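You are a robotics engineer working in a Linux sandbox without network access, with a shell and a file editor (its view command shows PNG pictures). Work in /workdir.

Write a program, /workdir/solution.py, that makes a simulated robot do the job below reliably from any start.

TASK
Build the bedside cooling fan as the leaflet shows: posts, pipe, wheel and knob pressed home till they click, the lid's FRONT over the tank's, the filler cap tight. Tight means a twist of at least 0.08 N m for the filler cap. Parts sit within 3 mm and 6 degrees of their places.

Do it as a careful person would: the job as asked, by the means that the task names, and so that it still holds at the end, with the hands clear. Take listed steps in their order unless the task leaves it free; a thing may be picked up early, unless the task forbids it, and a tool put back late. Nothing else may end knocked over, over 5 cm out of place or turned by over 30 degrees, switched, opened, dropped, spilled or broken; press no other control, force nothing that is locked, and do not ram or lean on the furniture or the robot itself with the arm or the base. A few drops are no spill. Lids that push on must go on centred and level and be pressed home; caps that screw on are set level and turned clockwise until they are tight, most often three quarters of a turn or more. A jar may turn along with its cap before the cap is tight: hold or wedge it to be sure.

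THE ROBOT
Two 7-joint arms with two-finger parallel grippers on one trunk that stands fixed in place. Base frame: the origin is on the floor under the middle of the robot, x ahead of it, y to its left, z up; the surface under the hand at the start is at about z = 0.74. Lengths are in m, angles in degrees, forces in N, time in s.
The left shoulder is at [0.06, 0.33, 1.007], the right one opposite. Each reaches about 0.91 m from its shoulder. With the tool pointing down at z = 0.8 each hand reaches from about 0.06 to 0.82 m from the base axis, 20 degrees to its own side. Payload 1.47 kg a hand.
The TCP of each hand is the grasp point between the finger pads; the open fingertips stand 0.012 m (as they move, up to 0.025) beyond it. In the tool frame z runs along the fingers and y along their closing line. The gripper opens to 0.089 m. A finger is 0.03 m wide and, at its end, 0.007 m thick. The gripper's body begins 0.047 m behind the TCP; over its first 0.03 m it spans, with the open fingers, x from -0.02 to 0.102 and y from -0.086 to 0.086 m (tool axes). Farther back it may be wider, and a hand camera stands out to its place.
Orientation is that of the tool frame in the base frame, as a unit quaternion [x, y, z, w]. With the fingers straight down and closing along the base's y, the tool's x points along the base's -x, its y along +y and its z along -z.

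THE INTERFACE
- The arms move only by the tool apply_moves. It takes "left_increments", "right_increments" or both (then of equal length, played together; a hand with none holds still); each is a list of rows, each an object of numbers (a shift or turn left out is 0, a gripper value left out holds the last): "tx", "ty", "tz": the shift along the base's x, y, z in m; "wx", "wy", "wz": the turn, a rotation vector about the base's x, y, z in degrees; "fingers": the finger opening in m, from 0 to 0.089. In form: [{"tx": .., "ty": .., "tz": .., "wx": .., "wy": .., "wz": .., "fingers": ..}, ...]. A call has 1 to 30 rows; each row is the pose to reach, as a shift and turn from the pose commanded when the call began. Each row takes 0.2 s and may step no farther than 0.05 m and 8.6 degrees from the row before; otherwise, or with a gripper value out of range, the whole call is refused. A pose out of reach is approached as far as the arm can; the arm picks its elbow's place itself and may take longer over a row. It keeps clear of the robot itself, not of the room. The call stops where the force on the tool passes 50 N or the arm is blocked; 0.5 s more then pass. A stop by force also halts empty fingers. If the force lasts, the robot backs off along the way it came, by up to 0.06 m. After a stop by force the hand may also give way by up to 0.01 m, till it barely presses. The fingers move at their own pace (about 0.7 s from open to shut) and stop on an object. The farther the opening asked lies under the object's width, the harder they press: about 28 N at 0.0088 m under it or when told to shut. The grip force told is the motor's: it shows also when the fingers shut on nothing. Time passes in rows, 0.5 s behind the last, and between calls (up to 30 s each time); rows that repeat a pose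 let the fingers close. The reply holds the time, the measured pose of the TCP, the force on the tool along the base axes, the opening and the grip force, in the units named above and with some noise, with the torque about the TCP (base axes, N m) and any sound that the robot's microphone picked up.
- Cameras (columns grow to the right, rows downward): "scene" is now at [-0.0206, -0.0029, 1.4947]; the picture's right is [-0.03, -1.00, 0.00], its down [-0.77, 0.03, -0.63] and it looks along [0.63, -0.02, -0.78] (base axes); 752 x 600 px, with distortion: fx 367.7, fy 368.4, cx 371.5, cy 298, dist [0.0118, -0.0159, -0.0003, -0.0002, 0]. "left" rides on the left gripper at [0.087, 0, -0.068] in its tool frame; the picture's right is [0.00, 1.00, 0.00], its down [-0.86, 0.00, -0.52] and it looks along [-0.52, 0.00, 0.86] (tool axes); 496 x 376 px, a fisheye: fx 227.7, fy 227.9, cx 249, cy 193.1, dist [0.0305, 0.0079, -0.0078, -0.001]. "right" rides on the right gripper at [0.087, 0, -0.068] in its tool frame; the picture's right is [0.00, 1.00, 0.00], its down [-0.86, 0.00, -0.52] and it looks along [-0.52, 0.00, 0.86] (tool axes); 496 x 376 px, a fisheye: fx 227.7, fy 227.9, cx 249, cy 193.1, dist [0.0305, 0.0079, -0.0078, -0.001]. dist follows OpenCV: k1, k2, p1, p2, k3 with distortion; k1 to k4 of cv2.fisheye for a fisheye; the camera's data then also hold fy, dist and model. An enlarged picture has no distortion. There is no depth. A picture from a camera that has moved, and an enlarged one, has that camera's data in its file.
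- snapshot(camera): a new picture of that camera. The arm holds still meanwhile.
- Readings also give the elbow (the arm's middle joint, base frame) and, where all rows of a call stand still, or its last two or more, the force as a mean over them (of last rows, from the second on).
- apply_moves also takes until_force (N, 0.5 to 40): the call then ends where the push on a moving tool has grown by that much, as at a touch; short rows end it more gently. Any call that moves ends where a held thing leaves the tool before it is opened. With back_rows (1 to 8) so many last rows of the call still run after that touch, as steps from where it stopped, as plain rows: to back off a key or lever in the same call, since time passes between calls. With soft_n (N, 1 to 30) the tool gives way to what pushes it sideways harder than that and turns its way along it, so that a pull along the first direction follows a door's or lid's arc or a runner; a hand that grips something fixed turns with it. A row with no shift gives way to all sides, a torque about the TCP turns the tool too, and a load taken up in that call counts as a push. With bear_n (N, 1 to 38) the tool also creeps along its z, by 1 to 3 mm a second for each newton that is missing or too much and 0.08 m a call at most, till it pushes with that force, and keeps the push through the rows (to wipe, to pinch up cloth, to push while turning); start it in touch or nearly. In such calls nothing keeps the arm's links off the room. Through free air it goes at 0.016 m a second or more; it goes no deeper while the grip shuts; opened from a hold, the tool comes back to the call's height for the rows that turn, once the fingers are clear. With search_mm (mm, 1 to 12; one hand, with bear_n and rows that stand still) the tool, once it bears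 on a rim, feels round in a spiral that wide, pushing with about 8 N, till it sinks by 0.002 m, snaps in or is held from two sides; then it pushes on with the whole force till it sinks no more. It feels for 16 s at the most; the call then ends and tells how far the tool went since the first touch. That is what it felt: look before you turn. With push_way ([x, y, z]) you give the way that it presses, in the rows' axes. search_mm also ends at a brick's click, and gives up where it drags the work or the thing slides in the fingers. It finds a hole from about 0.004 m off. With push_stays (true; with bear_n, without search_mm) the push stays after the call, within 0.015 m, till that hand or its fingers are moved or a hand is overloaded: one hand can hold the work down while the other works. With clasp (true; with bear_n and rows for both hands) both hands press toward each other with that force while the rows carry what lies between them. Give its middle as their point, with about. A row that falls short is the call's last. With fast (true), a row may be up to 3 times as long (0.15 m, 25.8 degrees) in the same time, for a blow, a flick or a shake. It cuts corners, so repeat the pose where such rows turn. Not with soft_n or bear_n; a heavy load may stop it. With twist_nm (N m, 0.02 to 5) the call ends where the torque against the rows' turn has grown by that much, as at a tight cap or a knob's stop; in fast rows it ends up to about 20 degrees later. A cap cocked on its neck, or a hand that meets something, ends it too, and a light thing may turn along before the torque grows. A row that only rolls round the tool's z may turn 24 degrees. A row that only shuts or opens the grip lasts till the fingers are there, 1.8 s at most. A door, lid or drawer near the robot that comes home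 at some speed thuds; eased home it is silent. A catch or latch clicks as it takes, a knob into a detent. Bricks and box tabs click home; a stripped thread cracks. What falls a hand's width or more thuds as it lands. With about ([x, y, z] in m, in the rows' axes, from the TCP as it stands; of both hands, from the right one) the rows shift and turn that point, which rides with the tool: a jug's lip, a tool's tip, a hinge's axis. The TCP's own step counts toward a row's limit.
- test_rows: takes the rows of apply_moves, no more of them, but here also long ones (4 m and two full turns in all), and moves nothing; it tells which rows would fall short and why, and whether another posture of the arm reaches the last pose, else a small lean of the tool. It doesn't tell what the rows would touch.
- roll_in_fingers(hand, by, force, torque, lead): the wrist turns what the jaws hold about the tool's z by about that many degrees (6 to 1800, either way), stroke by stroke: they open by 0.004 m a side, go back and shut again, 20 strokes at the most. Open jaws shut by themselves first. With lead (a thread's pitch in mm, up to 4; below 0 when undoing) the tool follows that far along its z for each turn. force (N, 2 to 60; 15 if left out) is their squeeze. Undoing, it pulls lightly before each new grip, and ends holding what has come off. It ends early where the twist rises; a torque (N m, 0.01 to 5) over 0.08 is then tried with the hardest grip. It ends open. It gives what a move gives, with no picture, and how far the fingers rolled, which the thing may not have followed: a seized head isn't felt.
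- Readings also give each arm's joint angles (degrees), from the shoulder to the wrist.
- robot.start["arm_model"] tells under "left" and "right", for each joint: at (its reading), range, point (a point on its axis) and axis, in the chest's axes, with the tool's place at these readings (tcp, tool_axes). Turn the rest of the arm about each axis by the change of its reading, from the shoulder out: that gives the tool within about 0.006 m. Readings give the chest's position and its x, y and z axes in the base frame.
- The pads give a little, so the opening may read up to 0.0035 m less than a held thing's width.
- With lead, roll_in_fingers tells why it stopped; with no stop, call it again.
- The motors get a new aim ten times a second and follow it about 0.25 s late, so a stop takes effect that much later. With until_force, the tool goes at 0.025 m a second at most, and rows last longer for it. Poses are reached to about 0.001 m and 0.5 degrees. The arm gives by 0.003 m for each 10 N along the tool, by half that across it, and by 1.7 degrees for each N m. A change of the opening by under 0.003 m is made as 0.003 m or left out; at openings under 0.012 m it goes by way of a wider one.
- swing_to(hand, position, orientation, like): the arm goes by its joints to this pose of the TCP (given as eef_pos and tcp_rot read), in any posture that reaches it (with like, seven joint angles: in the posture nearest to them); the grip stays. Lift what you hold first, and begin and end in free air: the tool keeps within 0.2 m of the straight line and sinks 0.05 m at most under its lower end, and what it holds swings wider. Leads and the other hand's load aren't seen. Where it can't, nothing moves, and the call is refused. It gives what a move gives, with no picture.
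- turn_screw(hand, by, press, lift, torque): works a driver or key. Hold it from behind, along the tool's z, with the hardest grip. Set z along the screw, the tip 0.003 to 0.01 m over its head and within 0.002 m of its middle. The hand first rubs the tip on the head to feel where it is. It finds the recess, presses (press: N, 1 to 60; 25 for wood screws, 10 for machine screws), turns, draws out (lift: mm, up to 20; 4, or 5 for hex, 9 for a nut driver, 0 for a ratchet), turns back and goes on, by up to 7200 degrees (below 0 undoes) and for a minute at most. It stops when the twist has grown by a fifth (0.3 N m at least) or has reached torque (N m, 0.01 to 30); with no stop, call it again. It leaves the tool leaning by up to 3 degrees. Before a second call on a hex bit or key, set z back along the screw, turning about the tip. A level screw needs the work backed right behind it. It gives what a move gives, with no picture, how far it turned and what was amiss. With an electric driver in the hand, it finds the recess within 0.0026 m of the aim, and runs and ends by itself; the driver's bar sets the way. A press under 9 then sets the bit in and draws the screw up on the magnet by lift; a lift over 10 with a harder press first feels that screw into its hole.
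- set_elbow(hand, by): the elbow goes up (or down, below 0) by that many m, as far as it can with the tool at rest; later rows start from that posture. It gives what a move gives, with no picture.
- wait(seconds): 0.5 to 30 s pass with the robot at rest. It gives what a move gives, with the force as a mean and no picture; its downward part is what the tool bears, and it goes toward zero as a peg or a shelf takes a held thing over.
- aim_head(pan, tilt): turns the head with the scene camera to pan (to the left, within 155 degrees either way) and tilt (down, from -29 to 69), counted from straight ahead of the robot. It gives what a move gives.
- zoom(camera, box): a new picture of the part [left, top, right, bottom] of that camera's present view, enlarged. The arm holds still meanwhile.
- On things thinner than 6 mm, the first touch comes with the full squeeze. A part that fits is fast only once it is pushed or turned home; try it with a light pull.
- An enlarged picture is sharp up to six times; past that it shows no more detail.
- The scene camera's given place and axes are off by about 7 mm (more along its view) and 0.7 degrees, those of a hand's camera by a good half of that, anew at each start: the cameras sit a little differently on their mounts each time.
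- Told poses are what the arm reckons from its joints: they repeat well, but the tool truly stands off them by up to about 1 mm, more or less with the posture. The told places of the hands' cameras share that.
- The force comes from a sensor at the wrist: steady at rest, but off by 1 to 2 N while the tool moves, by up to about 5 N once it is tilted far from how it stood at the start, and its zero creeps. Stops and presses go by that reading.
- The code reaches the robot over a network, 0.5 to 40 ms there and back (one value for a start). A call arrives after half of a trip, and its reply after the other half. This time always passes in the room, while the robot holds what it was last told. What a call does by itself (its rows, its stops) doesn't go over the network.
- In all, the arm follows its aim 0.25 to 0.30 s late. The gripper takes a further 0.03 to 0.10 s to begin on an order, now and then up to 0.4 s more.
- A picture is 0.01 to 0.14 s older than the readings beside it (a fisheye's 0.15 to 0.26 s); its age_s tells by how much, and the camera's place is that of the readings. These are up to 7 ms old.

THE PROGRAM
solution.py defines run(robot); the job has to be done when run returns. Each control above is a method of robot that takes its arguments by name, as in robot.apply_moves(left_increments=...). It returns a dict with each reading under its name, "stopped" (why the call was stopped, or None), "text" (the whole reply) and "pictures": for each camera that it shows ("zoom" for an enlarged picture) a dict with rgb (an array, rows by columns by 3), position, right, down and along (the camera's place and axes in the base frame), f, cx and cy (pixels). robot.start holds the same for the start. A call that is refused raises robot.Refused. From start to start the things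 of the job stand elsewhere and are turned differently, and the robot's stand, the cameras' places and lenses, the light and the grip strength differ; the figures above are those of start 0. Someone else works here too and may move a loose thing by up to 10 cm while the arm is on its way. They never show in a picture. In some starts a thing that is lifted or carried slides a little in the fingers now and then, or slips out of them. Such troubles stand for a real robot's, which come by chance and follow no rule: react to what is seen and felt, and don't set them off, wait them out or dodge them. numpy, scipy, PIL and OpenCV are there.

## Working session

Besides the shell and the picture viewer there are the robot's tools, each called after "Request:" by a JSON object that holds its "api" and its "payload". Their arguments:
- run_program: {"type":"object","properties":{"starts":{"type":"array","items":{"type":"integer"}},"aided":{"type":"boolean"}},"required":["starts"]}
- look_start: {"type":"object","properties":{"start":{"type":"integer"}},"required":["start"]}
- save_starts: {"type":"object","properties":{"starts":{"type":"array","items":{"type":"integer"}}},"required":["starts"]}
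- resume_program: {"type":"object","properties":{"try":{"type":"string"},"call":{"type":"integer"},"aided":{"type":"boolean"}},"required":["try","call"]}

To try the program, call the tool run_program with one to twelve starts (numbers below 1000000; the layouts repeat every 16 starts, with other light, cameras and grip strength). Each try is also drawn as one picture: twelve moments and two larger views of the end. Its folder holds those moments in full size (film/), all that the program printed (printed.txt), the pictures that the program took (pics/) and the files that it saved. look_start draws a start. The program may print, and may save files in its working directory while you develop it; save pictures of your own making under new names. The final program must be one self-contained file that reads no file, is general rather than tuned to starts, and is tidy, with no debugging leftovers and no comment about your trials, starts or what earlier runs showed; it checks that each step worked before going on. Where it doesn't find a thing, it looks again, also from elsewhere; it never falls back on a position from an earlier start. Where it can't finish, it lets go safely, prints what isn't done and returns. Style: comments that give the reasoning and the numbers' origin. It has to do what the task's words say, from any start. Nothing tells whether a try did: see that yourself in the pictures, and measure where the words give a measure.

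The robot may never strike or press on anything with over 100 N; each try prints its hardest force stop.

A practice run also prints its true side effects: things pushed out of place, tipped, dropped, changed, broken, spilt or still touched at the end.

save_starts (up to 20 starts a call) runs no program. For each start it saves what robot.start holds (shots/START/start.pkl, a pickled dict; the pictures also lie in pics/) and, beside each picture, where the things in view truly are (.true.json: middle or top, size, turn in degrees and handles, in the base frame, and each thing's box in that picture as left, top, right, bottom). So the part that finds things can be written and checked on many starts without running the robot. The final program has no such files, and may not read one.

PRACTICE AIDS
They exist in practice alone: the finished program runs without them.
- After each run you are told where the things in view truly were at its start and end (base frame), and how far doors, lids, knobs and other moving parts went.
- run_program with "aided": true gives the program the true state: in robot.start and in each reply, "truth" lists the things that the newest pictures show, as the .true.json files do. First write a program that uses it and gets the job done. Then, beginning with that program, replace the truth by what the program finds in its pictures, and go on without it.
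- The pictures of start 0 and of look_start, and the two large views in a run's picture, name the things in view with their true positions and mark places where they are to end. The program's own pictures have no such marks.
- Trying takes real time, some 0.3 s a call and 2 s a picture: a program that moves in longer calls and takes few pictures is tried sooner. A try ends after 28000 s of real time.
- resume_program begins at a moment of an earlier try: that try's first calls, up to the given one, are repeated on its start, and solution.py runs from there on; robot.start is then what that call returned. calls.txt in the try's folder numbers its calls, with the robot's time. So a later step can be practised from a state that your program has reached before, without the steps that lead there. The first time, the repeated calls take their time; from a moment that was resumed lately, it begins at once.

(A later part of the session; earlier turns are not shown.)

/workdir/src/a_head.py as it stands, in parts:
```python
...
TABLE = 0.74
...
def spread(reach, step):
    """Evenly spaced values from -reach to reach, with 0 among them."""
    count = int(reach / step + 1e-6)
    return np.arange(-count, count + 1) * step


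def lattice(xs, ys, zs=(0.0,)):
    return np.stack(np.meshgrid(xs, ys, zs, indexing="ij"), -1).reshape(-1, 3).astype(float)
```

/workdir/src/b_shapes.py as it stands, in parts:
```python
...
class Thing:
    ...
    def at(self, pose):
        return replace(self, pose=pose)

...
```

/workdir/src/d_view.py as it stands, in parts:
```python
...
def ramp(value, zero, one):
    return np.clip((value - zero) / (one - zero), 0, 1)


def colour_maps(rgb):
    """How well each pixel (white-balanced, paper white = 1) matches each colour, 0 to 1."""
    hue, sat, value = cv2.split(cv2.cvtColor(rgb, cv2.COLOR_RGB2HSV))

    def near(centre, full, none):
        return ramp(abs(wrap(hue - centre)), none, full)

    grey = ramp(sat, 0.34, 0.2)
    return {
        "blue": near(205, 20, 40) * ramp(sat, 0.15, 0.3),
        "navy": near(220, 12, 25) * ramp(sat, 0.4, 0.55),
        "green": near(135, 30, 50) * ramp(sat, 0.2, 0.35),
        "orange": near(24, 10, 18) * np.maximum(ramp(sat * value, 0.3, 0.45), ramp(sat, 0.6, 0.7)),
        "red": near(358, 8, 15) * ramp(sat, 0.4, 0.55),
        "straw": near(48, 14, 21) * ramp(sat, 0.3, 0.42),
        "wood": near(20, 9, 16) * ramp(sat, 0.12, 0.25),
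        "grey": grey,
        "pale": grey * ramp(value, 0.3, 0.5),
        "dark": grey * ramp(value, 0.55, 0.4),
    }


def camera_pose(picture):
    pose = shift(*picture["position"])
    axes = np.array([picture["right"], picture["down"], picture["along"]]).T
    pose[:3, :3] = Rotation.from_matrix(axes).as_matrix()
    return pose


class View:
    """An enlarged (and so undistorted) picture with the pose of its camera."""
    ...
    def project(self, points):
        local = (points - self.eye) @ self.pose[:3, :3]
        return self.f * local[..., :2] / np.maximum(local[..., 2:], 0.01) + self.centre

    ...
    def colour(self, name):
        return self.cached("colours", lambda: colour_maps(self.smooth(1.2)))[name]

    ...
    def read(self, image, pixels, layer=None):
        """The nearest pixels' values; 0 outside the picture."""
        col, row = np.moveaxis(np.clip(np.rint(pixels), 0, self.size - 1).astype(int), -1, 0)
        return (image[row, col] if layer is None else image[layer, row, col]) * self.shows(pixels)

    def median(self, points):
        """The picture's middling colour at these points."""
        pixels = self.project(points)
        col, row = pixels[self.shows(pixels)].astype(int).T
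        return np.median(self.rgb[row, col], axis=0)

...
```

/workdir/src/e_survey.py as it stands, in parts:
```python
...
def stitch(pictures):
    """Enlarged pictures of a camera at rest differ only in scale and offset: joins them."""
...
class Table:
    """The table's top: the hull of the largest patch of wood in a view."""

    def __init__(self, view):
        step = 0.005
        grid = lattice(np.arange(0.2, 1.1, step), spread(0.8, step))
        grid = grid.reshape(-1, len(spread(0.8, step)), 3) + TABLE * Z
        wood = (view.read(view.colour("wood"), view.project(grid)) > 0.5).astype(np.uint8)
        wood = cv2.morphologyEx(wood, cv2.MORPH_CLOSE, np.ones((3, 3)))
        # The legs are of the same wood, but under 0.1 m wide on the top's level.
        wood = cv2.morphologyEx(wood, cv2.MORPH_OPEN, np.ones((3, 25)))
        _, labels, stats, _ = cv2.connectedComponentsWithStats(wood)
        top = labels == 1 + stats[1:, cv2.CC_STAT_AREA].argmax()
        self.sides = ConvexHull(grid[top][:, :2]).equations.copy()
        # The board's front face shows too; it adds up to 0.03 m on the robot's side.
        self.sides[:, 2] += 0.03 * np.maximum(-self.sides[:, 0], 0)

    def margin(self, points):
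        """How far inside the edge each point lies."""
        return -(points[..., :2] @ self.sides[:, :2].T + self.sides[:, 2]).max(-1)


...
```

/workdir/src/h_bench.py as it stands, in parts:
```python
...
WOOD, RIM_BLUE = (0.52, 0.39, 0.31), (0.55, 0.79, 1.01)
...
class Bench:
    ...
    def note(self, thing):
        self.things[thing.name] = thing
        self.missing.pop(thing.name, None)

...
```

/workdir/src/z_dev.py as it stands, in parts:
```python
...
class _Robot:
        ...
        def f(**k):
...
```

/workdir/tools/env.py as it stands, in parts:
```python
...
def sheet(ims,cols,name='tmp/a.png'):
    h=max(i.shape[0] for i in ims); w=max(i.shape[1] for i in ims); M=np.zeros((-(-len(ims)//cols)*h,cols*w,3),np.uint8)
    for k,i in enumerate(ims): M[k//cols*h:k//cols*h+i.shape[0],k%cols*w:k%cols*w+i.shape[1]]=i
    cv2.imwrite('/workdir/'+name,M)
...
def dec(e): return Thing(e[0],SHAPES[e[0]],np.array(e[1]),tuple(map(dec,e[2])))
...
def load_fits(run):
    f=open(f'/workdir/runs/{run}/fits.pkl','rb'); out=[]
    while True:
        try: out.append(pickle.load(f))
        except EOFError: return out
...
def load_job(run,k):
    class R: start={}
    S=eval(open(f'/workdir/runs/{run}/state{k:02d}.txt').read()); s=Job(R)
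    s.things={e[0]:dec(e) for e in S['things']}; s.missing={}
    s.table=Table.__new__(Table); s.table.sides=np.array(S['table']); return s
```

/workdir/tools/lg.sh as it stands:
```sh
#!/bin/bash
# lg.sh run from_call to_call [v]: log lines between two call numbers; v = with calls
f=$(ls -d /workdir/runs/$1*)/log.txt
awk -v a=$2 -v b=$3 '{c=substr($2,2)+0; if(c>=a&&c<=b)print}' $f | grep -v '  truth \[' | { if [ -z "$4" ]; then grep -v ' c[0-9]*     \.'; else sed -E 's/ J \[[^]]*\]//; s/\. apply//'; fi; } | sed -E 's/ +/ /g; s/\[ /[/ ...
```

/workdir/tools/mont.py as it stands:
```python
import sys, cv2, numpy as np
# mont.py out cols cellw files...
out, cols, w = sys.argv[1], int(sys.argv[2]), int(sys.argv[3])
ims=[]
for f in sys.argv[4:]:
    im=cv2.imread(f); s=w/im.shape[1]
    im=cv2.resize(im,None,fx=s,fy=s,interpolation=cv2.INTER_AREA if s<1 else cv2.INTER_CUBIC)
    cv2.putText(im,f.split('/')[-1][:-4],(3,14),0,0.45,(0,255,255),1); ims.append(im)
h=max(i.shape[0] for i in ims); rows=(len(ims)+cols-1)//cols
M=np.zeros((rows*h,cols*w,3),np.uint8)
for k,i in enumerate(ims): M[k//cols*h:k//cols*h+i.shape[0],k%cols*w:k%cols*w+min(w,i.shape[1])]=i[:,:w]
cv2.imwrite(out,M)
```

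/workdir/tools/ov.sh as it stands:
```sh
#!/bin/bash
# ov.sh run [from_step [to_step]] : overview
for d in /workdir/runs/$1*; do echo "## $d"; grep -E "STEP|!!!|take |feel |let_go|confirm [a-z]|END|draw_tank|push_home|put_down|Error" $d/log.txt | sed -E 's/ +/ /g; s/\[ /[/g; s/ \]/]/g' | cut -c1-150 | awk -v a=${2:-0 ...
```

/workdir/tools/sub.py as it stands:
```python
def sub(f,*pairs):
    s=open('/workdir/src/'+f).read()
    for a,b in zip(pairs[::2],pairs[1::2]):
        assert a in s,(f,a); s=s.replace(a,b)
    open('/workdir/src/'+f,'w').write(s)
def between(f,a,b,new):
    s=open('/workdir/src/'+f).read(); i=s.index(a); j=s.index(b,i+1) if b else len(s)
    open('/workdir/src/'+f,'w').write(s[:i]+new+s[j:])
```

Request:
{"api": "run_program", "payload": {"starts": [32,38,40,42,43,45,47,21,23,30], "aided": true}}

```text
start 32: the program ran to its end; ended at 599 s after 208 calls; force stops 0; side effects: none; picture: runs/017_start32/film.png
truly, at the start (base frame, m): fan tank middle [0.646, 0.006, 0.771], turned -95.0 degrees; pump basket middle [0.472, -0.017, 0.758], turned -48.0 degrees; water pump middle [0.68, -0.485, 0.771], turned -41.0 degrees; level float middle [0.568, -0.545, 0.751], turned -110.0 degrees; fan motor middle [0.801, -0.109, 0.767], turned 15.0 degrees; straw pad middle [0.695, 0.447, 0.815], turned 8.0 degrees; straw pad middle [0.701, 0.401, 0.815], turned 8.0 degrees; straw pad middle [0.707, 0.356, 0.815], turned 8.0 degrees; louvred side panel middle [0.622, 0.276, 0.805], turned 8.0 degrees; louvred side panel middle [0.627, 0.234, 0.805], turned 8.0 degrees; louvred side panel middle [0.632, 0.2, 0.805], turned 8.0 degrees; front grille middle [0.636, 0.163, 0.805], turned 8.0 degrees; fan lid middle [0.723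, -0.336, 0.762], turned -79.0 degrees; sprinkler pipe middle [0.473, 0.08, 0.75], turned 66.0 degrees; blower wheel middle [0.643, -0.172, 0.771], turned 57.0 degrees; corner post middle [0.49, 0.431, 0.817], turned -88.0 degrees
truly, at the end (base frame, m): fan tank middle [0.646, 0.006, 0.771], turned -95.0 degrees; pump basket middle [0.472, -0.017, 0.758], turned -48.0 degrees; water pump middle [0.68, -0.485, 0.771], turned -41.0 degrees; level float middle [0.568, -0.545, 0.751], turned -110.0 degrees; fan motor middle [0.801, -0.109, 0.767], turned 15.0 degrees; straw pad middle [0.695, 0.447, 0.815], turned 8.0 degrees; straw pad middle [0.701, 0.401, 0.815], turned 8.0 degrees; straw pad middle [0.707, 0.356, 0.815], turned 8.0 degrees; louvred side panel middle [0.622, 0.276, 0.805], turned 8.0 degrees; louvred side panel middle [0.627, 0.234, 0.805], turned 8.0 degrees; louvred side panel middle [0.632, 0.2, 0.805], turned 8.0 degrees; front grille middle [0.636, 0.163, 0.805], turned 8.0 degrees; fan lid middle [0.723, -0.336, 0.762], turned -79.0 degrees; sprinkler pipe middle [0.473, 0.08, 0.75], turned 66.0 degrees; blower wheel middle [0.643, -0.172, 0.771], turned 57.0 degrees; corner post middle [0.49, 0.431, 0.817], turned -88.0 degrees
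basket: the tank is nowhere to be seen
basket: the tank is nowhere to be seen
basket: the tank is nowhere to be seen
basket: the tank is nowhere to be seen
basket: the tank is nowhere to be seen
basket: the tank is nowhere to be seen
Not done: basket, pump, float, motor, pipe, wheel, pad, pad, pad, post, post, post, post, panel, panel, panel, grille, lid, knob, cap

start 38: the program ran to its end; ended at 1362 s after 811 calls; force stops 0; side effects: none; picture: runs/017_start38/film.png
truly, at the start (base frame, m): fan tank middle [0.636, -0.004, 0.771], turned -99.0 degrees; pump basket middle [0.474, -0.031, 0.758], turned 142.0 degrees; water pump middle [0.452, -0.114, 0.771], turned 101.0 degrees; level float middle [0.433, -0.374, 0.751], turned -159.0 degrees; fan motor middle [0.506, -0.51, 0.767], turned -133.0 degrees; straw pad middle [0.661, 0.457, 0.815], turned 6.0 degrees; straw pad middle [0.666, 0.411, 0.815], turned 6.0 degrees; straw pad middle [0.67, 0.366, 0.815], turned 6.0 degrees; louvred side panel middle [0.66, 0.272, 0.805], turned -10.0 degrees; louvred side panel middle [0.653, 0.23, 0.805], turned -10.0 degrees; louvred side panel middle [0.647, 0.197, 0.805], turned -10.0 degrees; front grille middle [0.641, 0.159, 0.805], turned -10.0 degrees; fan lid middle [0.648, -0.343, 0.762], turned -94.0 degrees; sprinkler pipe middle [0.465, 0.093, 0.75], turned 80.0 degrees; blower wheel middle [0.539, -0.171, 0.771], turned -106.0 degrees; corner post middle [0.502, 0.409, 0.817], turned -86.0 degrees
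truly, at the end (base frame, m): fan tank middle [0.59, 0.007, 0.771], turned -100.0 degrees; pump basket middle [0.617, 0.026, 0.766], turned 161.0 degrees; water pump middle [0.617, 0.026, 0.783], turned 119.0 degrees; level float middle [0.611, -0.024, 0.783], turned -81.0 degrees; fan motor middle [0.563, 0.011, 0.796], turned -147.0 degrees; straw pad middle [0.601, 0.063, 0.817], turned -10.0 degrees; straw pad middle [0.58, -0.05, 0.817], turned -10.0 degrees; straw pad middle [0.647, -0.003, 0.817], turned -100.0 degrees; louvred side panel middle [0.66, -0.007, 0.839], turned -100.0 degrees; louvred side panel middle [0.577, -0.064, 0.839], turned -10.0 degrees; louvred side panel middle [0.602, 0.077, 0.839], turned -10.0 degrees; front grille middle [0.519, 0.02, 0.839], turned -100.0 degrees; fan lid middle [0.59, 0.007, 0.914], turned -101.0 degrees; sprinkler pipe middle [0.617, 0.026, 0.848], turned -160.0 degrees; blower wheel middle [0.563, 0.011, 0.842], turned -87.0 degrees; corner post middle [0.532, 0.091, 0.831], turned -100.0 degrees
The fan is built.

start 40: the program ran to its end; ended at 1307 s after 776 calls; force stops 0; side effects: none; picture: runs/017_start40/film.png
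truly, at the start (base frame, m): fan tank middle [0.702, -0.01, 0.771], turned -97.0 degrees; pump basket middle [0.541, -0.177, 0.758], turned 5.0 degrees; water pump middle [0.607, -0.447, 0.771], turned -93.0 degrees; level float middle [0.469, -0.507, 0.751], turned -120.0 degrees; fan motor middle [0.533, -0.109, 0.767], turned -169.0 degrees; straw pad middle [0.663, 0.429, 0.815], turned 17.0 degrees; straw pad middle [0.677, 0.385, 0.815], turned 17.0 degrees; straw pad middle [0.69, 0.341, 0.815], turned 17.0 degrees; louvred side panel middle [0.657, 0.262, 0.805], turned 9.0 degrees; louvred side panel middle [0.664, 0.22, 0.805], turned 9.0 degrees; louvred side panel middle [0.669, 0.187, 0.805], turned 9.0 degrees; front grille middle [0.674, 0.15, 0.805], turned 9.0 degrees; fan lid middle [0.626, -0.323, 0.762], turned -85.0 degrees; sprinkler pipe middle [0.544, 0.087, 0.75], turned -52.0 degrees; blower wheel middle [0.709, -0.155, 0.771], turned -85.0 degrees; corner post middle [0.529, 0.389, 0.817], turned -101.0 degrees
truly, at the end (base frame, m): fan tank middle [0.555, 0.038, 0.771], turned -108.0 degrees; pump basket middle [0.585, 0.053, 0.766], turned -43.0 degrees; water pump middle [0.585, 0.053, 0.783], turned -38.0 degrees; level float middle [0.572, 0.006, 0.783], turned -31.0 degrees; fan motor middle [0.528, 0.047, 0.796], turned 156.0 degrees; straw pad middle [0.572, 0.093, 0.817], turned -18.0 degrees; straw pad middle [0.537, -0.017, 0.817], turned -18.0 degrees; louvred side panel middle [0.623, 0.016, 0.839], turned -108.0 degrees; louvred side panel middle [0.532, -0.029, 0.839], turned -18.0 degrees; louvred side panel middle [0.576, 0.107, 0.839], turned -18.0 degrees; front grille middle [0.485, 0.06, 0.839], turned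 -107.0 degrees; fan lid middle [0.554, 0.038, 0.914], turned -108.0 degrees; sprinkler pipe middle [0.585, 0.053, 0.848], turned -107.0 degrees; blower wheel middle [0.528, 0.047, 0.842], turned -94.0 degrees; corner post middle [0.508, 0.129, 0.831], turned -108.0 degrees; corner post middle [0.464, -0.008, 0.831], turned -108.0 degrees
The fan is built.

start 42: the program ran to its end; ended at 1580 s after 913 calls; force stops 0; side effects: none; picture: runs/017_start42/film.png
truly, at the start (base frame, m): fan tank middle [0.593, 0.023, 0.771], turned -87.0 degrees; pump basket middle [0.512, 0.154, 0.758], turned 43.0 degrees; water pump middle [0.406, 0.004, 0.771], turned -175.0 degrees; level float middle [0.423, -0.497, 0.751], turned -52.0 degrees; fan motor middle [0.427, -0.068, 0.767], turned 53.0 degrees; straw pad middle [0.683, 0.45, 0.815], turned -12.0 degrees; straw pad middle [0.673, 0.405, 0.815], turned -12.0 degrees; straw pad middle [0.664, 0.36, 0.815], turned -12.0 degrees; louvred side panel middle [0.713, 0.278, 0.805], turned -2.0 degrees; louvred side panel middle [0.711, 0.235, 0.805], turned -2.0 degrees; louvred side panel middle [0.71, 0.202, 0.805], turned -2.0 degrees; front grille middle [0.709, 0.164, 0.805], turned -2.0 degrees; fan lid middle [0.592, -0.34, 0.762], turned -86.0 degrees; sprinkler pipe middle [0.44, 0.075, 0.75], turned -118.0 degrees; blower wheel middle [0.752, -0.139, 0.771], turned 87.0 degrees; corner post middle [0.436, 0.423, 0.817], turned -78.0 degrees
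truly, at the end (base frame, m): fan tank middle [0.492, 0.039, 0.771], turned -89.0 degrees; pump basket middle [0.516, 0.063, 0.766], turned 44.0 degrees; water pump middle [0.516, 0.063, 0.783], turned -160.0 degrees; level float middle [0.519, 0.013, 0.783], turned 9.0 degrees; fan motor middle [0.466, 0.038, 0.796], turned 67.0 degrees; straw pad middle [0.55, 0.039, 0.817], turned -89.0 degrees; straw pad middle [0.493, -0.019, 0.817], turned 1.0 degrees; straw pad middle [0.492, 0.096, 0.817], turned 1.0 degrees; louvred side panel middle [0.564, 0.04, 0.839], turned -89.0 degrees; louvred side panel middle [0.493, -0.033, 0.839], turned 1.0 degrees; louvred side panel middle [0.491, 0.111, 0.839], turned 1.0 degrees; front grille middle [0.421, 0.038, 0.839], turned -89.0 degrees; fan lid middle [0.492, 0.039, 0.914], turned -90.0 degrees; sprinkler pipe middle [0.516, 0.063, 0.848], turned -155.0 degrees; blower wheel middle [0.466, 0.038, 0.842], turned 22.0 degrees; corner post middle [0.419, 0.11, 0.831], turned -89.0 degrees
wheel: it has slipped out of the fingers
wheel: it has slipped out of the fingers
The fan is built.

start 43: the program ran to its end; ended at 1500 s after 849 calls; force stops 0; side effects: none; picture: runs/017_start43/film.png
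truly, at the start (base frame, m): fan tank middle [0.621, 0.128, 0.771], turned -89.0 degrees; pump basket middle [0.414, -0.144, 0.758], turned -87.0 degrees; water pump middle [0.454, 0.038, 0.771], turned 102.0 degrees; level float middle [0.42, -0.394, 0.751], turned -85.0 degrees; fan motor middle [0.491, -0.04, 0.767], turned -61.0 degrees; straw pad middle [0.61, 0.524, 0.815], turned 3.0 degrees; straw pad middle [0.613, 0.478, 0.815], turned 3.0 degrees; straw pad middle [0.616, 0.432, 0.815], turned 3.0 degrees; louvred side panel middle [0.617, 0.373, 0.805], turned 2.0 degrees; louvred side panel middle [0.618, 0.33, 0.805], turned 2.0 degrees; louvred side panel middle [0.619, 0.297, 0.805], turned 2.0 degrees; front grille middle [0.621, 0.259, 0.805], turned 2.0 degrees; fan lid middle [0.629, -0.242, 0.762], turned -94.0 degrees; sprinkler pipe middle [0.446, 0.125, 0.75], turned 156.0 degrees; blower wheel middle [0.632, -0.069, 0.771], turned 59.0 degrees; corner post middle [0.424, 0.505, 0.817], turned -67.0 degrees
truly, at the end (base frame, m): fan tank middle [0.48, 0.048, 0.771], turned -89.0 degrees; pump basket middle [0.504, 0.073, 0.766], turned -40.0 degrees; water pump middle [0.505, 0.074, 0.783], turned 119.0 degrees; level float middle [0.507, 0.023, 0.783], turned 24.0 degrees; fan motor middle [0.454, 0.049, 0.796], turned -29.0 degrees; straw pad middle [0.538, 0.049, 0.817], turned -90.0 degrees; straw pad middle [0.482, -0.008, 0.817], turned 1.0 degrees; straw pad middle [0.48, 0.106, 0.817], turned 1.0 degrees; louvred side panel middle [0.552, 0.05, 0.839], turned -89.0 degrees; louvred side panel middle [0.481, -0.023, 0.839], turned 1.0 degrees; louvred side panel middle [0.48, 0.121, 0.839], turned 1.0 degrees; front grille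 middle [0.408, 0.047, 0.839], turned -89.0 degrees; fan lid middle [0.48, 0.048, 0.914], turned -89.0 degrees; sprinkler pipe middle [0.505, 0.074, 0.848], turned 165.0 degrees; blower wheel middle [0.454, 0.049, 0.842], turned 60.0 degrees; corner post middle [0.407, 0.119, 0.831], turned -89.0 degrees
basket: the fingers missed it
wheel: it has slipped out of the fingers
wheel: it has slipped out of the fingers
The fan is built.

start 45: the program ran to its end; ended at 1265 s after 759 calls; force stops 0; side effects: none; picture: runs/017_start45/film.png
truly, at the start (base frame, m): fan tank middle [0.647, -0.04, 0.771], turned -80.0 degrees; pump basket middle [0.437, -0.242, 0.758], turned -12.0 degrees; water pump middle [0.509, -0.234, 0.771], turned 140.0 degrees; level float middle [0.742, -0.177, 0.751], turned -159.0 degrees; fan motor middle [0.43, -0.093, 0.767], turned 155.0 degrees; straw pad middle [0.681, 0.376, 0.815], turned 4.0 degrees; straw pad middle [0.684, 0.33, 0.815], turned 4.0 degrees; straw pad middle [0.687, 0.284, 0.815], turned 4.0 degrees; louvred side panel middle [0.617, 0.223, 0.805], turned 6.0 degrees; louvred side panel middle [0.622, 0.181, 0.805], turned 6.0 degrees; louvred side panel middle [0.625, 0.147, 0.805], turned 6.0 degrees; front grille middle [0.63, 0.11, 0.805], turned 6.0 degrees; fan lid middle [0.68, -0.402, 0.762], turned -84.0 degrees; sprinkler pipe middle [0.477, 0.093, 0.791], turned -83.0 degrees; blower wheel middle [0.583, -0.229, 0.771], turned -95.0 degrees; corner post middle [0.452, 0.291, 0.817], turned -83.0 degrees
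truly, at the end (base frame, m): fan tank middle [0.479, -0.039, 0.771], turned -90.0 degrees; pump basket middle [0.503, -0.015, 0.766], turned 30.0 degrees; water pump middle [0.504, -0.014, 0.783], turned 169.0 degrees; level float middle [0.505, -0.066, 0.783], turned -162.0 degrees; fan motor middle [0.452, -0.04, 0.796], turned 139.0 degrees; straw pad middle [0.477, 0.018, 0.817], turned 0.0 degrees; straw pad middle [0.478, -0.097, 0.817], turned 0.0 degrees; straw pad middle [0.536, -0.039, 0.817], turned -89.0 degrees; louvred side panel middle [0.551, -0.04, 0.839], turned -90.0 degrees; louvred side panel middle [0.479, -0.112, 0.839], turned 0.0 degrees; louvred side panel middle [0.478, 0.033, 0.839], turned 0.0 degrees; front grille middle [0.406, -0.039, 0.839], turned -90.0 degrees; fan lid middle [0.479, -0.039, 0.914], turned -90.0 degrees; sprinkler pipe middle [0.504, -0.014, 0.848], turned -116.0 degrees; blower wheel middle [0.452, -0.04, 0.842], turned -92.0 degrees; corner post middle [0.406, 0.032, 0.831], turned -90.0 degrees
The fan is built.

start 47: the program ran to its end; ended at 1286 s after 758 calls; force stops 0; side effects: none; picture: runs/017_start47/film.png
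truly, at the start (base frame, m): fan tank middle [0.629, 0.122, 0.771], turned -100.0 degrees; pump basket middle [0.434, 0.253, 0.758], turned 106.0 degrees; water pump middle [0.438, 0.04, 0.771], turned -47.0 degrees; level float middle [0.445, -0.081, 0.751], turned -160.0 degrees; fan motor middle [0.436, 0.145, 0.767], turned -128.0 degrees; straw pad middle [0.614, 0.53, 0.815], turned 13.0 degrees; straw pad middle [0.624, 0.485, 0.815], turned 13.0 degrees; straw pad middle [0.634, 0.44, 0.815], turned 13.0 degrees; louvred side panel middle [0.681, 0.368, 0.805], turned 6.0 degrees; louvred side panel middle [0.686, 0.326, 0.805], turned 6.0 degrees; louvred side panel middle [0.689, 0.293, 0.805], turned 6.0 degrees; front grille middle [0.694, 0.255, 0.805], turned 6.0 degrees; fan lid middle [0.608, -0.268, 0.762], turned -85.0 degrees; sprinkler pipe middle [0.503, 0.274, 0.791], turned -92.0 degrees; blower wheel middle [0.577, -0.112, 0.771], turned -51.0 degrees; corner post middle [0.51, 0.473, 0.817], turned -92.0 degrees
truly, at the end (base frame, m): fan tank middle [0.482, 0.051, 0.771], turned -91.0 degrees; pump basket middle [0.507, 0.075, 0.766], turned 106.0 degrees; water pump middle [0.508, 0.075, 0.783], turned -32.0 degrees; level float middle [0.508, 0.024, 0.783], turned -129.0 degrees; fan motor middle [0.455, 0.052, 0.796], turned -116.0 degrees; straw pad middle [0.539, 0.05, 0.817], turned -92.0 degrees; straw pad middle [0.481, -0.006, 0.817], turned -1.0 degrees; straw pad middle [0.482, 0.108, 0.817], turned -1.0 degrees; louvred side panel middle [0.553, 0.049, 0.839], turned -91.0 degrees; louvred side panel middle [0.481, -0.021, 0.839], turned -1.0 degrees; louvred side panel middle [0.482, 0.123, 0.839], turned -1.0 degrees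; front grille middle [0.409, 0.051, 0.839], turned -91.0 degrees; fan lid middle [0.482, 0.051, 0.914], turned -91.0 degrees; sprinkler pipe middle [0.508, 0.075, 0.848], turned 9.0 degrees; blower wheel middle [0.455, 0.052, 0.842], turned -32.0 degrees; corner post middle [0.411, 0.124, 0.831], turned -91.0 degrees
The fan is built.

start 21: the program ran to its end; ended at 1502 s after 898 calls; force stops 0; side effects: none; picture: runs/017_start21/film.png
truly, at the start (base frame, m): fan tank middle [0.575, -0.065, 0.771], turned -90.0 degrees; pump basket middle [0.436, 0.003, 0.758], turned 4.0 degrees; water pump middle [0.472, -0.234, 0.771], turned 106.0 degrees; level float middle [0.425, -0.125, 0.751], turned 17.0 degrees; fan motor middle [0.756, -0.135, 0.767], turned 8.0 degrees; straw pad middle [0.556, 0.385, 0.815], turned 10.0 degrees; straw pad middle [0.564, 0.34, 0.815], turned 10.0 degrees; straw pad middle [0.571, 0.294, 0.815], turned 10.0 degrees; louvred side panel middle [0.628, 0.196, 0.805], turned -29.0 degrees; louvred side panel middle [0.607, 0.159, 0.805], turned -29.0 degrees; louvred side panel middle [0.591, 0.129, 0.805], turned -29.0 degrees; front grille middle [0.573, 0.096, 0.805], turned -29.0 degrees; fan lid middle [0.644, -0.381, 0.762], turned -115.0 degrees; sprinkler pipe middle [0.427, 0.076, 0.75], turned -93.0 degrees; blower wheel middle [0.687, -0.211, 0.771], turned -75.0 degrees; corner post middle [0.436, 0.367, 0.817], turned -84.0 degrees
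truly, at the end (base frame, m): fan tank middle [0.481, -0.019, 0.771], turned -90.0 degrees; pump basket middle [0.504, 0.005, 0.766], turned -11.0 degrees; water pump middle [0.504, 0.005, 0.783], turned 121.0 degrees; level float middle [0.507, -0.045, 0.783], turned 19.0 degrees; fan motor middle [0.454, -0.02, 0.796], turned 40.0 degrees; straw pad middle [0.48, 0.038, 0.817], turned 1.0 degrees; straw pad middle [0.482, -0.077, 0.817], turned 0.0 degrees; straw pad middle [0.538, -0.02, 0.817], turned -90.0 degrees; louvred side panel middle [0.553, -0.019, 0.839], turned -90.0 degrees; louvred side panel middle [0.482, -0.092, 0.839], turned 0.0 degrees; louvred side panel middle [0.48, 0.052, 0.839], turned 0.0 degrees; front grille middle [0.408, -0.02, 0.839], turned -90.0 degrees; fan lid middle [0.481, -0.019, 0.914], turned -90.0 degrees; sprinkler pipe middle [0.504, 0.005, 0.848], turned -145.0 degrees; blower wheel middle [0.454, -0.02, 0.842], turned -58.0 degrees; corner post middle [0.408, 0.052, 0.831], turned -89.0 degrees
wheel: the fingers missed it
lid: it has slipped out of the fingers
lid: it has slipped out of the fingers
The fan is built.

start 23: the program ran to its end; ended at 792 s after 278 calls; force stops 0; side effects: none; picture: runs/017_start23/film.png
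truly, at the start (base frame, m): fan tank middle [0.64, -0.015, 0.771], turned -81.0 degrees; pump basket middle [0.501, 0.024, 0.758], turned 166.0 degrees; water pump middle [0.467, -0.087, 0.771], turned -151.0 degrees; level float middle [0.536, -0.524, 0.751], turned 33.0 degrees; fan motor middle [0.581, -0.156, 0.767], turned -66.0 degrees; straw pad middle [0.598, 0.467, 0.815], turned -14.0 degrees; straw pad middle [0.587, 0.422, 0.815], turned -14.0 degrees; straw pad middle [0.576, 0.378, 0.815], turned -14.0 degrees; louvred side panel middle [0.661, 0.282, 0.805], turned -3.0 degrees; louvred side panel middle [0.658, 0.239, 0.805], turned -3.0 degrees; louvred side panel middle [0.657, 0.206, 0.805], turned -3.0 degrees; front grille middle [0.655, 0.168, 0.805], turned -3.0 degrees; fan lid middle [0.72, -0.341, 0.762], turned -93.0 degrees; sprinkler pipe middle [0.449, 0.172, 0.752], turned -43.0 degrees; blower wheel middle [0.67, -0.173, 0.771], turned -148.0 degrees; corner post middle [0.436, 0.384, 0.817], turned -91.0 degrees
truly, at the end (base frame, m): fan tank middle [0.483, 0.026, 0.771], turned -90.0 degrees; pump basket middle [0.508, 0.049, 0.766], turned 136.0 degrees; water pump middle [0.508, 0.049, 0.783], turned -151.0 degrees; level float middle [0.51, 0.0, 0.783], turned 80.0 degrees; fan motor middle [0.457, 0.025, 0.797], turned -111.0 degrees; straw pad middle [0.598, 0.467, 0.815], turned -14.0 degrees; straw pad middle [0.587, 0.422, 0.815], turned -14.0 degrees; straw pad middle [0.576, 0.378, 0.815], turned -14.0 degrees; louvred side panel middle [0.661, 0.282, 0.805], turned -3.0 degrees; louvred side panel middle [0.658, 0.239, 0.805], turned -3.0 degrees; louvred side panel middle [0.657, 0.206, 0.805], turned -3.0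 degrees; front grille middle [0.655, 0.168, 0.805], turned -3.0 degrees; fan lid middle [0.72, -0.341, 0.762], turned -93.0 degrees; sprinkler pipe middle [0.449, 0.172, 0.752], turned -43.0 degrees; blower wheel middle [0.67, -0.173, 0.771], turned -148.0 degrees; corner post middle [0.436, 0.384, 0.817], turned -91.0 degrees
pipe: no grip suits both its place and its seat
pipe: no grip suits both its place and its seat
pipe: no grip suits both its place and its seat
pipe: no grip suits both its place and its seat
pipe: no grip suits both its place and its seat
pipe: no grip suits both its place and its seat
Not done: pipe, wheel, pad, pad, pad, post, post, post, post, panel, panel, panel, grille, lid, knob, cap

start 30: the program ran to its end; ended at 588 s after 336 calls; force stops 0; side effects: none; picture: runs/017_start30/film.png
truly, at the start (base frame, m): fan tank middle [0.706, -0.003, 0.771], turned -89.0 degrees; pump basket middle [0.562, -0.065, 0.758], turned 148.0 degrees; water pump middle [0.588, -0.389, 0.771], turned 9.0 degrees; level float middle [0.575, 0.084, 0.751], turned 90.0 degrees; fan motor middle [0.847, -0.01, 0.767], turned -84.0 degrees; straw pad middle [0.725, 0.429, 0.815], turned -17.0 degrees; straw pad middle [0.711, 0.385, 0.815], turned -17.0 degrees; straw pad middle [0.698, 0.341, 0.815], turned -17.0 degrees; louvred side panel middle [0.694, 0.256, 0.805], turned 6.0 degrees; louvred side panel middle [0.699, 0.214, 0.805], turned 6.0 degrees; louvred side panel middle [0.703, 0.18, 0.805], turned 6.0 degrees; front grille middle [0.707, 0.143, 0.805], turned 6.0 degrees; fan lid middle [0.73, -0.355, 0.762], turned 105.0 degrees; sprinkler pipe middle [0.538, 0.146, 0.75], turned 177.0 degrees; blower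 wheel middle [0.773, -0.146, 0.771], turned -62.0 degrees; corner post middle [0.546, 0.418, 0.817], turned -90.0 degrees
truly, at the end (base frame, m): fan tank middle [0.599, 0.037, 0.771], turned -117.0 degrees; pump basket middle [0.631, 0.048, 0.766], turned 164.0 degrees; water pump middle [0.631, 0.049, 0.783], turned 57.0 degrees; level float middle [0.611, 0.003, 0.783], turned 74.0 degrees; fan motor middle [0.576, 0.049, 0.796], turned -84.0 degrees; straw pad middle [0.725, 0.429, 0.815], turned -17.0 degrees; straw pad middle [0.711, 0.385, 0.815], turned -17.0 degrees; straw pad middle [0.698, 0.341, 0.815], turned -17.0 degrees; louvred side panel middle [0.694, 0.256, 0.805], turned 6.0 degrees; louvred side panel middle [0.699, 0.214, 0.805], turned 6.0 degrees; louvred side panel middle [0.703, 0.18, 0.805], turned 6.0 degrees; front grille middle [0.707, 0.143, 0.805], turned 6.0 degrees; fan lid middle [0.73, -0.355, 0.762], turned 105.0 degrees; sprinkler pipe middle [0.631, 0.049, 0.848], turned 112.0 degrees; blower wheel middle [0.576, 0.049, 0.842], turned -76.0 degrees; corner post middle [0.546, 0.418, 0.817], turned -90.0 degrees
basket: the fingers missed it
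pad: no grip suits both its place and its seat
pad: no grip suits both its place and its seat
pad: no grip suits both its place and its seat
pad: no grip suits both its place and its seat
pad: no grip suits both its place and its seat
pad: no grip suits both its place and its seat
Not done: pad, pad, pad, post, post, post, post, panel, panel, panel, grille, lid, knob, cap
```

```bash
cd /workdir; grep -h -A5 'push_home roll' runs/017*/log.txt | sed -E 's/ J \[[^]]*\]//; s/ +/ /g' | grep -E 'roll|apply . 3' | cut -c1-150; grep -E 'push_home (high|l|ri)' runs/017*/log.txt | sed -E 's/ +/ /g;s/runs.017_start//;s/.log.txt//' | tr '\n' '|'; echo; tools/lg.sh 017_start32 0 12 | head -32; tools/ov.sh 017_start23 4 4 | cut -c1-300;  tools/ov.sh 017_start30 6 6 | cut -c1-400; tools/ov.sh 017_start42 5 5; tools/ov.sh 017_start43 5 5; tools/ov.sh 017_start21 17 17
```

```text
1489.5 c891 push_home roll the twist at the wrist rose to the torque asked for 704.00 [ 0.6 -0.02 -4.03]
1491.5 c893 . apply r 3 [534. -68.9 934.6] F [0.4, 0.2, -0.8] T [-0.07, 0.05, 0.53] w 32.60 
1347.0 c803 push_home roll the twist at the wrist rose to the torque asked for 716.00 [-0.11 0.31 -4.45]
1349.6 c805 . apply r 3 [632.5 -51.8 934.4] F [-1.0, -1.8, 0.2] T [-0.08, 0.02, 0.57] w 32.60 
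1292.1 c768 push_home roll the twist at the wrist rose to the torque asked for 710.00 [ 0.08 -1.1 -5.36]
1294.4 c770 . apply r 3 [589.4 -25.7 933.4] F [0.3, -0.3, 1.2] T [0.02, 0.0, 0.28] w 32.80 
1564.8 c905 push_home roll the twist at the wrist rose to the torque asked for 736.00 [ 0.57 -0.64 -4.87]
1567.5 c907 . apply r 3 [547.5 -10.2 933.7] F [1.0, -0.3, 0.3] T [-0.02, 0.07, 0.47] w 33.20 
1485.6 c841 push_home roll the twist at the wrist rose to the torque asked for 723.00 [ 1.12 -0.39 -5. ]
1488.0 c843 . apply r 3 [534.5 -0.8 933.9] F [-0.5, -0.6, -0.4] T [0.04, -0.13, 0.25] w 32.90 
1251.6 c752 push_home roll the twist at the wrist rose to the torque asked for 704.00 [ 1.59 0.38 -3.88]
1254.2 c754 . apply r 3 [532.6 -89.8 934.8] F [1.3, -0.7, -0.6] T [0.02, 0.14, 0.44] w 31.80 
1272.4 c750 push_home roll the twist at the wrist rose to the torque asked for 729.00 [ 2.12 -0.27 -4.07]
1274.5 c752 . apply r 3 [535.2 -1.6 934.8] F [0.7, 0.1, 0.3] T [-0.07, 0.1, 0.44] w 32.80 
21:1422.8 c884 push_home right 1.20|38: 457.3 c263 push_home right 0.95|38: 475.6 c273 push_home high 1.72|38:1276.9 c796 push_home right 0.98|40:1215.3 c756 push_home right 1.15|42:1492.1 c892 push_home right 1.20|43: 600.4 c313 push_home left 0.97|43: 615.7 c320 push_home high 1.81|43:1414.6 c830 push_home right 1.20|45: 365.5 c228 push_home right 0.97|45: 381.8 c237 push_home high 1.81|45:1184.8 c745 push_home right 1.20|47: 403.5 c239 push_home left 0.98|47: 418.4 c246 push_home high 1.51|47:1204.5 c743 push_home right 1.20|
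 0.0 c0 === STEP 0 basket real 0
 0.0 c0 survey
 7.3 c5 find leaflet 21 0.78 [904.81 -43.62 739.7]
 7.3 c5 find tank 60 0.00 [0. 0. 0.]
 7.3 c5 find lid 60 0.43 [775.77 -329.25 740.51]
 7.3 c5 find post rack 60 0.00 [0. 0. 0.]
 7.3 c5 find pad rack 60 0.34 [816.99 421.04 740.]
 7.3 c5 find panel rack 60 0.45 [976.81 699.1 740.02]
 7.3 c5 find basket 1 0.00 [0. 0. 0.]
 7.3 c5 find basket 45 0.00 [0. 0. 0.]
 7.3 c5 find float 1 0.37 [919.07 511.69 739.72]
 7.3 c5 find float 45 0.48 [858.08 433.76 753.51]
 7.3 c5 find knob 1 0.00 [0. 0. 0.]
 7.3 c5 find knob 45 0.00 [0. 0. 0.]
 7.3 c5 find cap 1 0.48 [757.88 -65.94 739.93]
 7.3 c5 find cap 45 0.00 [0. 0. 0.]
 7.3 c5 find wheel 1 0.53 [849.34 -104.03 739.98]
 7.3 c5 find wheel 45 0.52 [778.88 -321.37 768.81]
 7.3 c5 find motor 1 0.51 [798.82 -381.9 740.23]
 7.3 c5 find motor 45 0.58 [816.67 -394.17 759.77]
 7.3 c5 find pump 1 0.45 [1073.57 188.79 739.5]
 7.3 c5 find pump 45 0.54 [809.09 -386.72 753.66]
 7.3 c5 find pipe 1 0.34 [901.51 -647.92 739.61]
 7.3 c5 find pipe 45 0.47 [760.98 247.39 747.53]
 40.7 c8 find tank 60 0.00 [0. 0. 0.]
 44.4 c11 find tank 60 0.00 [0. 0. 0.]
## /workdir/runs/017_start23

 304.6 c166  4 pipe real 475 | c176 !!! TROUBLE no grip suits both its place and its seat | c182 draw_tank_near | c189 take tank left merit 0.60 lean 0.00 [-75.5 0. 51.1] | c197 let_go tank  | c212 !!! TROUBLE no grip suits both its place and its seat | c218 draw_tank_near | c228 !!! TROUBLE no grip
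## /workdir/runs/017_start30

 514.5 c282  6 pad real 688 | c282 draw_tank_near | c292 take tank left merit 0.03 lean 26.00 [-30.24 -75.5 54.] | c298 let_go tank  | c306 !!! TROUBLE no grip suits both its place and its seat | c309 draw_tank_near | c312 !!! TROUBLE no grip suits both its place and its seat | c315 draw_tank_near | c318 !!! TROUBLE no grip suits both its place and its seat | c321 draw_tank_near | c324 !!! TROUBLE
## /workdir/runs/017_start42

 368.6 c206  5 wheel real 521 | c213 take wheel right merit 1.82 lean 15.00 [-3.76 0. 67.04] | c220 !!! TROUBLE it has slipped out of the fingers | c230 take wheel right merit 1.77 lean 20.00 [-5.31 0. 67.6] | c237 !!! TROUBLE it has slipped out of the fingers | c255 take wheel right merit 1.09 lean 60.00 [-18.13 0. 63.47] | c276 feel 0 [0. 0. 0.] high 1.01 | c281 let_go wheel [1.77 -1.11 -5.04] snap | 
## /workdir/runs/017_start43

 426.9 c227  5 wheel real 575 | c234 take wheel left merit 1.87 lean 10.00 [-2.35 0. 66.31] | c241 !!! TROUBLE it has slipped out of the fingers | c261 take wheel right merit 0.09 lean -90.00 [14.93 0. 53.] | c269 !!! TROUBLE it has slipped out of the fingers | c280 take wheel left merit 1.90 lean 5.00 [-1.09 0. 65.43] | c303 feel 0 [0. 0. 0.] high 0.86 | c308 let_go wheel [-1.96 0.14 -5.54]  | c313 confirm wheel 0.55 [-1.26 0.02 0.87] [-0.08 -0.03 -0.] | c313 push_home left 0.97 | c320 push_home high 1.81 | 
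## /workdir/runs/017_start21

1203.4 c726  17 lid real 1468 | c732 take lid right merit 1.96 lean 0.00 [-0. -0. 50.56] | c740 !!! TROUBLE it has slipped out of the fingers | c749 take lid right merit 1.96 lean 0.00 [-0. -0. 50.56] | c758 !!! TROUBLE it has slipped out of the fingers | c767 take lid right merit 1.97 lean 0.00 [-0. -0. 50.56] | c786 feel 0 [0. 0. 0.] high 0.21 | c786 let_go lid [0.22 -0.06 0.21]  | c791 confirm lid 0.78 [0.26 -0.61 0.69] [0.46 0.52 0.06] | 
```

```bash
cd /workdir && ls runs/017_start32/pics | head -20 | tr '\n' ' '; python3 tools/mont.py tmp/a.png 3 420 $(ls runs/017_start32/pics/*zoom.png | sed -n '1p;3p;4p')
```

```text
000_left.json 000_left.png 000_right.json 000_right.png 000_scene.json 000_scene.png 004_zoom.json 004_zoom.png 005_zoom.json 005_zoom.png 006_zoom.json 006_zoom.png 010_zoom.json 010_zoom.png 013_zoom.json 013_zoom.png 017_zoom.json 017_zoom.png 020_zoom.json 020_zoom.png 
```

View /workdir/tmp/a.png

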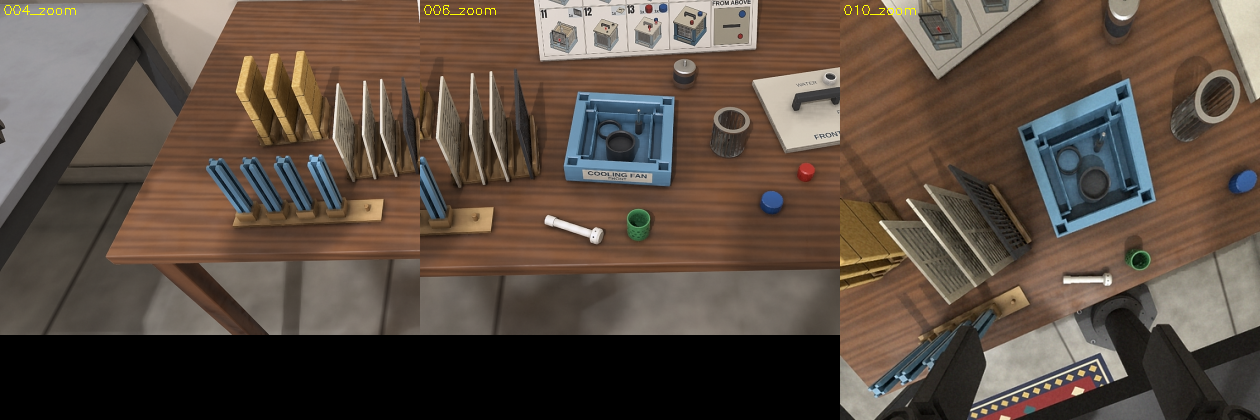

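```bash
cd /workdir && sed -i '/arm.fingers(0); \[(arm.play/d' src/i_job.py && cat >> tools/env.py <<'E'
def load_pic(f):
    p=json.load(open(f[:-3]+'json')); p['rgb']=cv2.imread(f)[...,::-1].copy(); return p
def first_scene(run):
    fs=sorted(glob.glob(f'/workdir/runs/{run}/pics/*_zoom.png'),key=lambda s:int(s.split('/')[-1].split('_')[0]))[:3]
    p=stitch([load_pic(f) for f in fs]); v=View(p,camera_pose(p),1)
    v.white=v.median(lattice(0.65 + spread(0.2, 0.02), spread(0.5, 0.02), [TABLE])) / WOOD; return v
E
cat > tools/t16.py <<'E'
from env import *
ims=[]
for run in sys.argv[1:]:
    v=first_scene(run); step=.005
    grid = lattice(np.arange(0.2, 1.1, step), spread(0.8, step)).reshape(-1, len(spread(0.8, step)), 3) + TABLE * Z
    px=v.project(grid); rgb=cv2.remap(v.rgb,px.astype(np.float32),None,1)[...,::-1]
    w=(v.read(v.colour('wood'),px)*255).astype(np.uint8); m=(Table(v).margin(grid)>0).astype(np.uint8)*255
    ims+= [rgb[::-1,::-1],np.dstack([w,w,m])[::-1,::-1]]; print(run,v.white)
sheet(ims,4)
E
python3 tools/t16.py 017_start32 017_start38 017_start40 017_start42 017_start30 017_start23
```

```text
017_start32 [196.15 189.74 177.42]
017_start38 [201.92 205.13 183.87]
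017_start40 [223.08 217.95 190.32]
017_start42 [223.08 220.51 193.55]
017_start30 [194.23 192.31 167.74]
017_start23 [215.38 215.38 200.  ]
```

View /workdir/tmp/a.png

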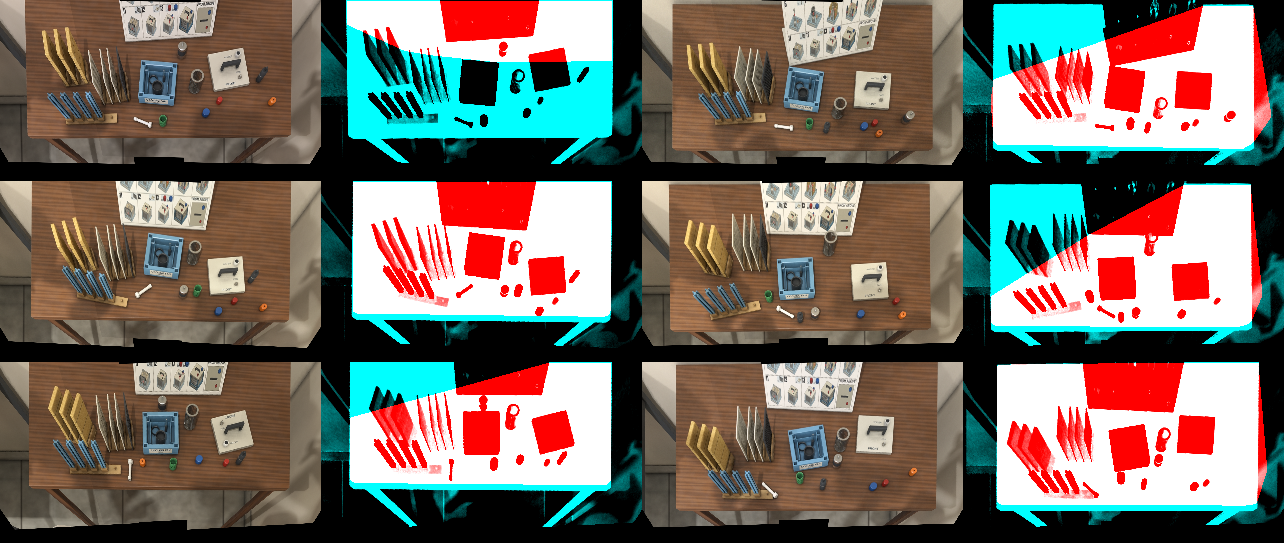

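```bash
cd /workdir && cat > /tmp/p.py <<'E'
import sys; sys.path.insert(0,'tools')
from sub import *
sub('d_view.py','"wood": near(20, 9, 16) * ramp(sat, 0.12, 0.25)','"wood": near(22, 8, 14) * ramp(sat, 0.2, 0.3)')
sub('e_survey.py','the hull of the largest patch of wood in a view','the hull of the large patches of wood in a view',
'''        top = labels == 1 + stats[1:, cv2.CC_STAT_AREA].argmax()
''','''        areas = stats[1:, cv2.CC_STAT_AREA]
        top = np.isin(labels, 1 + np.flatnonzero(areas > 0.08 * areas.max()))
''')
E
python3 /tmp/p.py; cat > tools/t16.py <<'E'
from env import *
ims=[]
for run in sys.argv[1:]:
    v=first_scene(run); step=.0075
    grid = lattice(np.arange(0.2, 1.1, step), spread(0.8, step)).reshape(-1, len(spread(0.8, step)), 3) + TABLE * Z
    px=v.project(grid)
    w=(v.read(v.colour('wood'),px)*255).astype(np.uint8); m=(Table(v).margin(grid)>0).astype(np.uint8)*255
    ims+= [np.dstack([w,w,m])[::-1,::-1]]
sheet(ims,6)
E
python3 tools/t16.py $(ls runs | grep -E '^01[57]') 016_start18 016_start19
cat >> tools/env.py <<'E'
def job_at(run,k,call):
    J=load_job(run,k)
    for e in load_fits(run):
        if e['call']>call: break
        if e['thing'][0] in J.things:
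            if e['call']>call-15:
                for o in e['others']:
                    if o[0] in J.things and len(o[2])==len(J.things[o[0]].load): J.note(dec(o))
                J.note(J.things[e['thing'][0]].at(e['result']))
    return J
E
tools/lg.sh 017_start23 166 176; tools/lg.sh 017_start30 300 306 | cut -c1-130
```

```text
 304.6 c166 locate#49 motor (6, 6, 6) L 0.90 [0.8 0.99] d [-0.25 -0.69 1.33] [0.09 0.41 0.] at [613.56 -19.54 771.15] 0.3s
 304.6 c166 confirm motor 0.90 [-0.25 -0.69 1.33] [0.09 0.41 0.]
 304.6 c166 === STEP 4 pipe real 475
 325.9 c176 locate#50 pipe (25, 25, 0) L 0.61 [0.53 0.66] d [-6.29 -6.74 0.06] [-0.02 0.02 -5.77] at [416.63 140.1 747.59] 1.1s
 325.9 c176 locate#51 pipe (5, 5, 6) L 0.62 [0.55 0.68] d [-0.07 -1.16 1.66] [-0.46 0.48 -0.54] at [416.23 139.22 749.7] 2.2s
 325.9 c176 locate#52 pipe (25, 25, 0) L 0.68 [0.61 0.72] d [-6.42 -6.79 -0.05] [-0. -0. -3.59] at [477.71 207.19 747.46] 0.4s
 325.9 c176 locate#53 pipe (5, 5, 6) L 0.71 [0.66 0.73] d [0.54 -0.19 0.92] [1.23 -1.15 -0.97] at [478.86 206.53 749.76] 2.2s
 325.9 c176 stopover -inf 0 -inf 1.76 1.79
 325.9 c176 !!! TROUBLE no grip suits both its place and its seat
 325.9 c176 back_off
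 555.8 c300 survey
 565.3 c306 locate#102 leaflet (12, 12, 0) L 0.89 [0.84 0.93] d [0.14 0.11 -0.11] [0.01 -0.01 0.01] at [919.27 -84.72 739.25] 0.6s
 565.3 c306 locate#103 tank (12, 12, 0) L 0.78 [0.79 0.77] d [-0.32 0.02 0.32] [0.21 0.15 1.35] at [599.71 36.85 740.3] 0.4s
 565.3 c306 locate#104 lid (12, 12, 0) L 0.81 [0.78 0.84] d [-0.11 0.08 0.09] [-0.03 -0.14 -0.01] at [733.08 -355.91 740.09] 0.1s
 565.3 c306 locate#105 post rack (12, 12, 0) L 0.80 [0.81 0.79] d [-0.07 -0.13 1.08] [0.26 -0.04 0.12] at [542.43 345. 741.1] 0.2s
 565.3 c306 locate#106 pad rack (12, 12, 0) L 0.81 [0.76 0.87] d [1.8 0.77 -0.1] [0.09 0.03 -0.39] at [712.02 391. 739.9] 0.2s
 565.3 c306 locate#107 panel rack (12, 12, 0) L 0.71 [0.7 0.71] d [-0.09 2.43 0.19] [-0.02 -0.06 -0.11] at [700.85 203.58 740.19] 
 565.3 c306 locate#108 knob (12, 12, 0) L 0.84 [0.78 0.89] d [-0.05 0.08 0.02] [0.01 0. 0.] at [581.06 -326.75 740.02] 0.1s
 565.3 c306 locate#109 cap (12, 12, 0) L 0.86 [0.81 0.92] d [-0.04 0.05 0.01] [-0. -0.01 -0.] at [594.84 -193.65 740.01] 0.1s
 565.3 c306 !!! TROUBLE no grip suits both its place and its seat
 565.3 c306 back_off
 565.3 c306 survey
```

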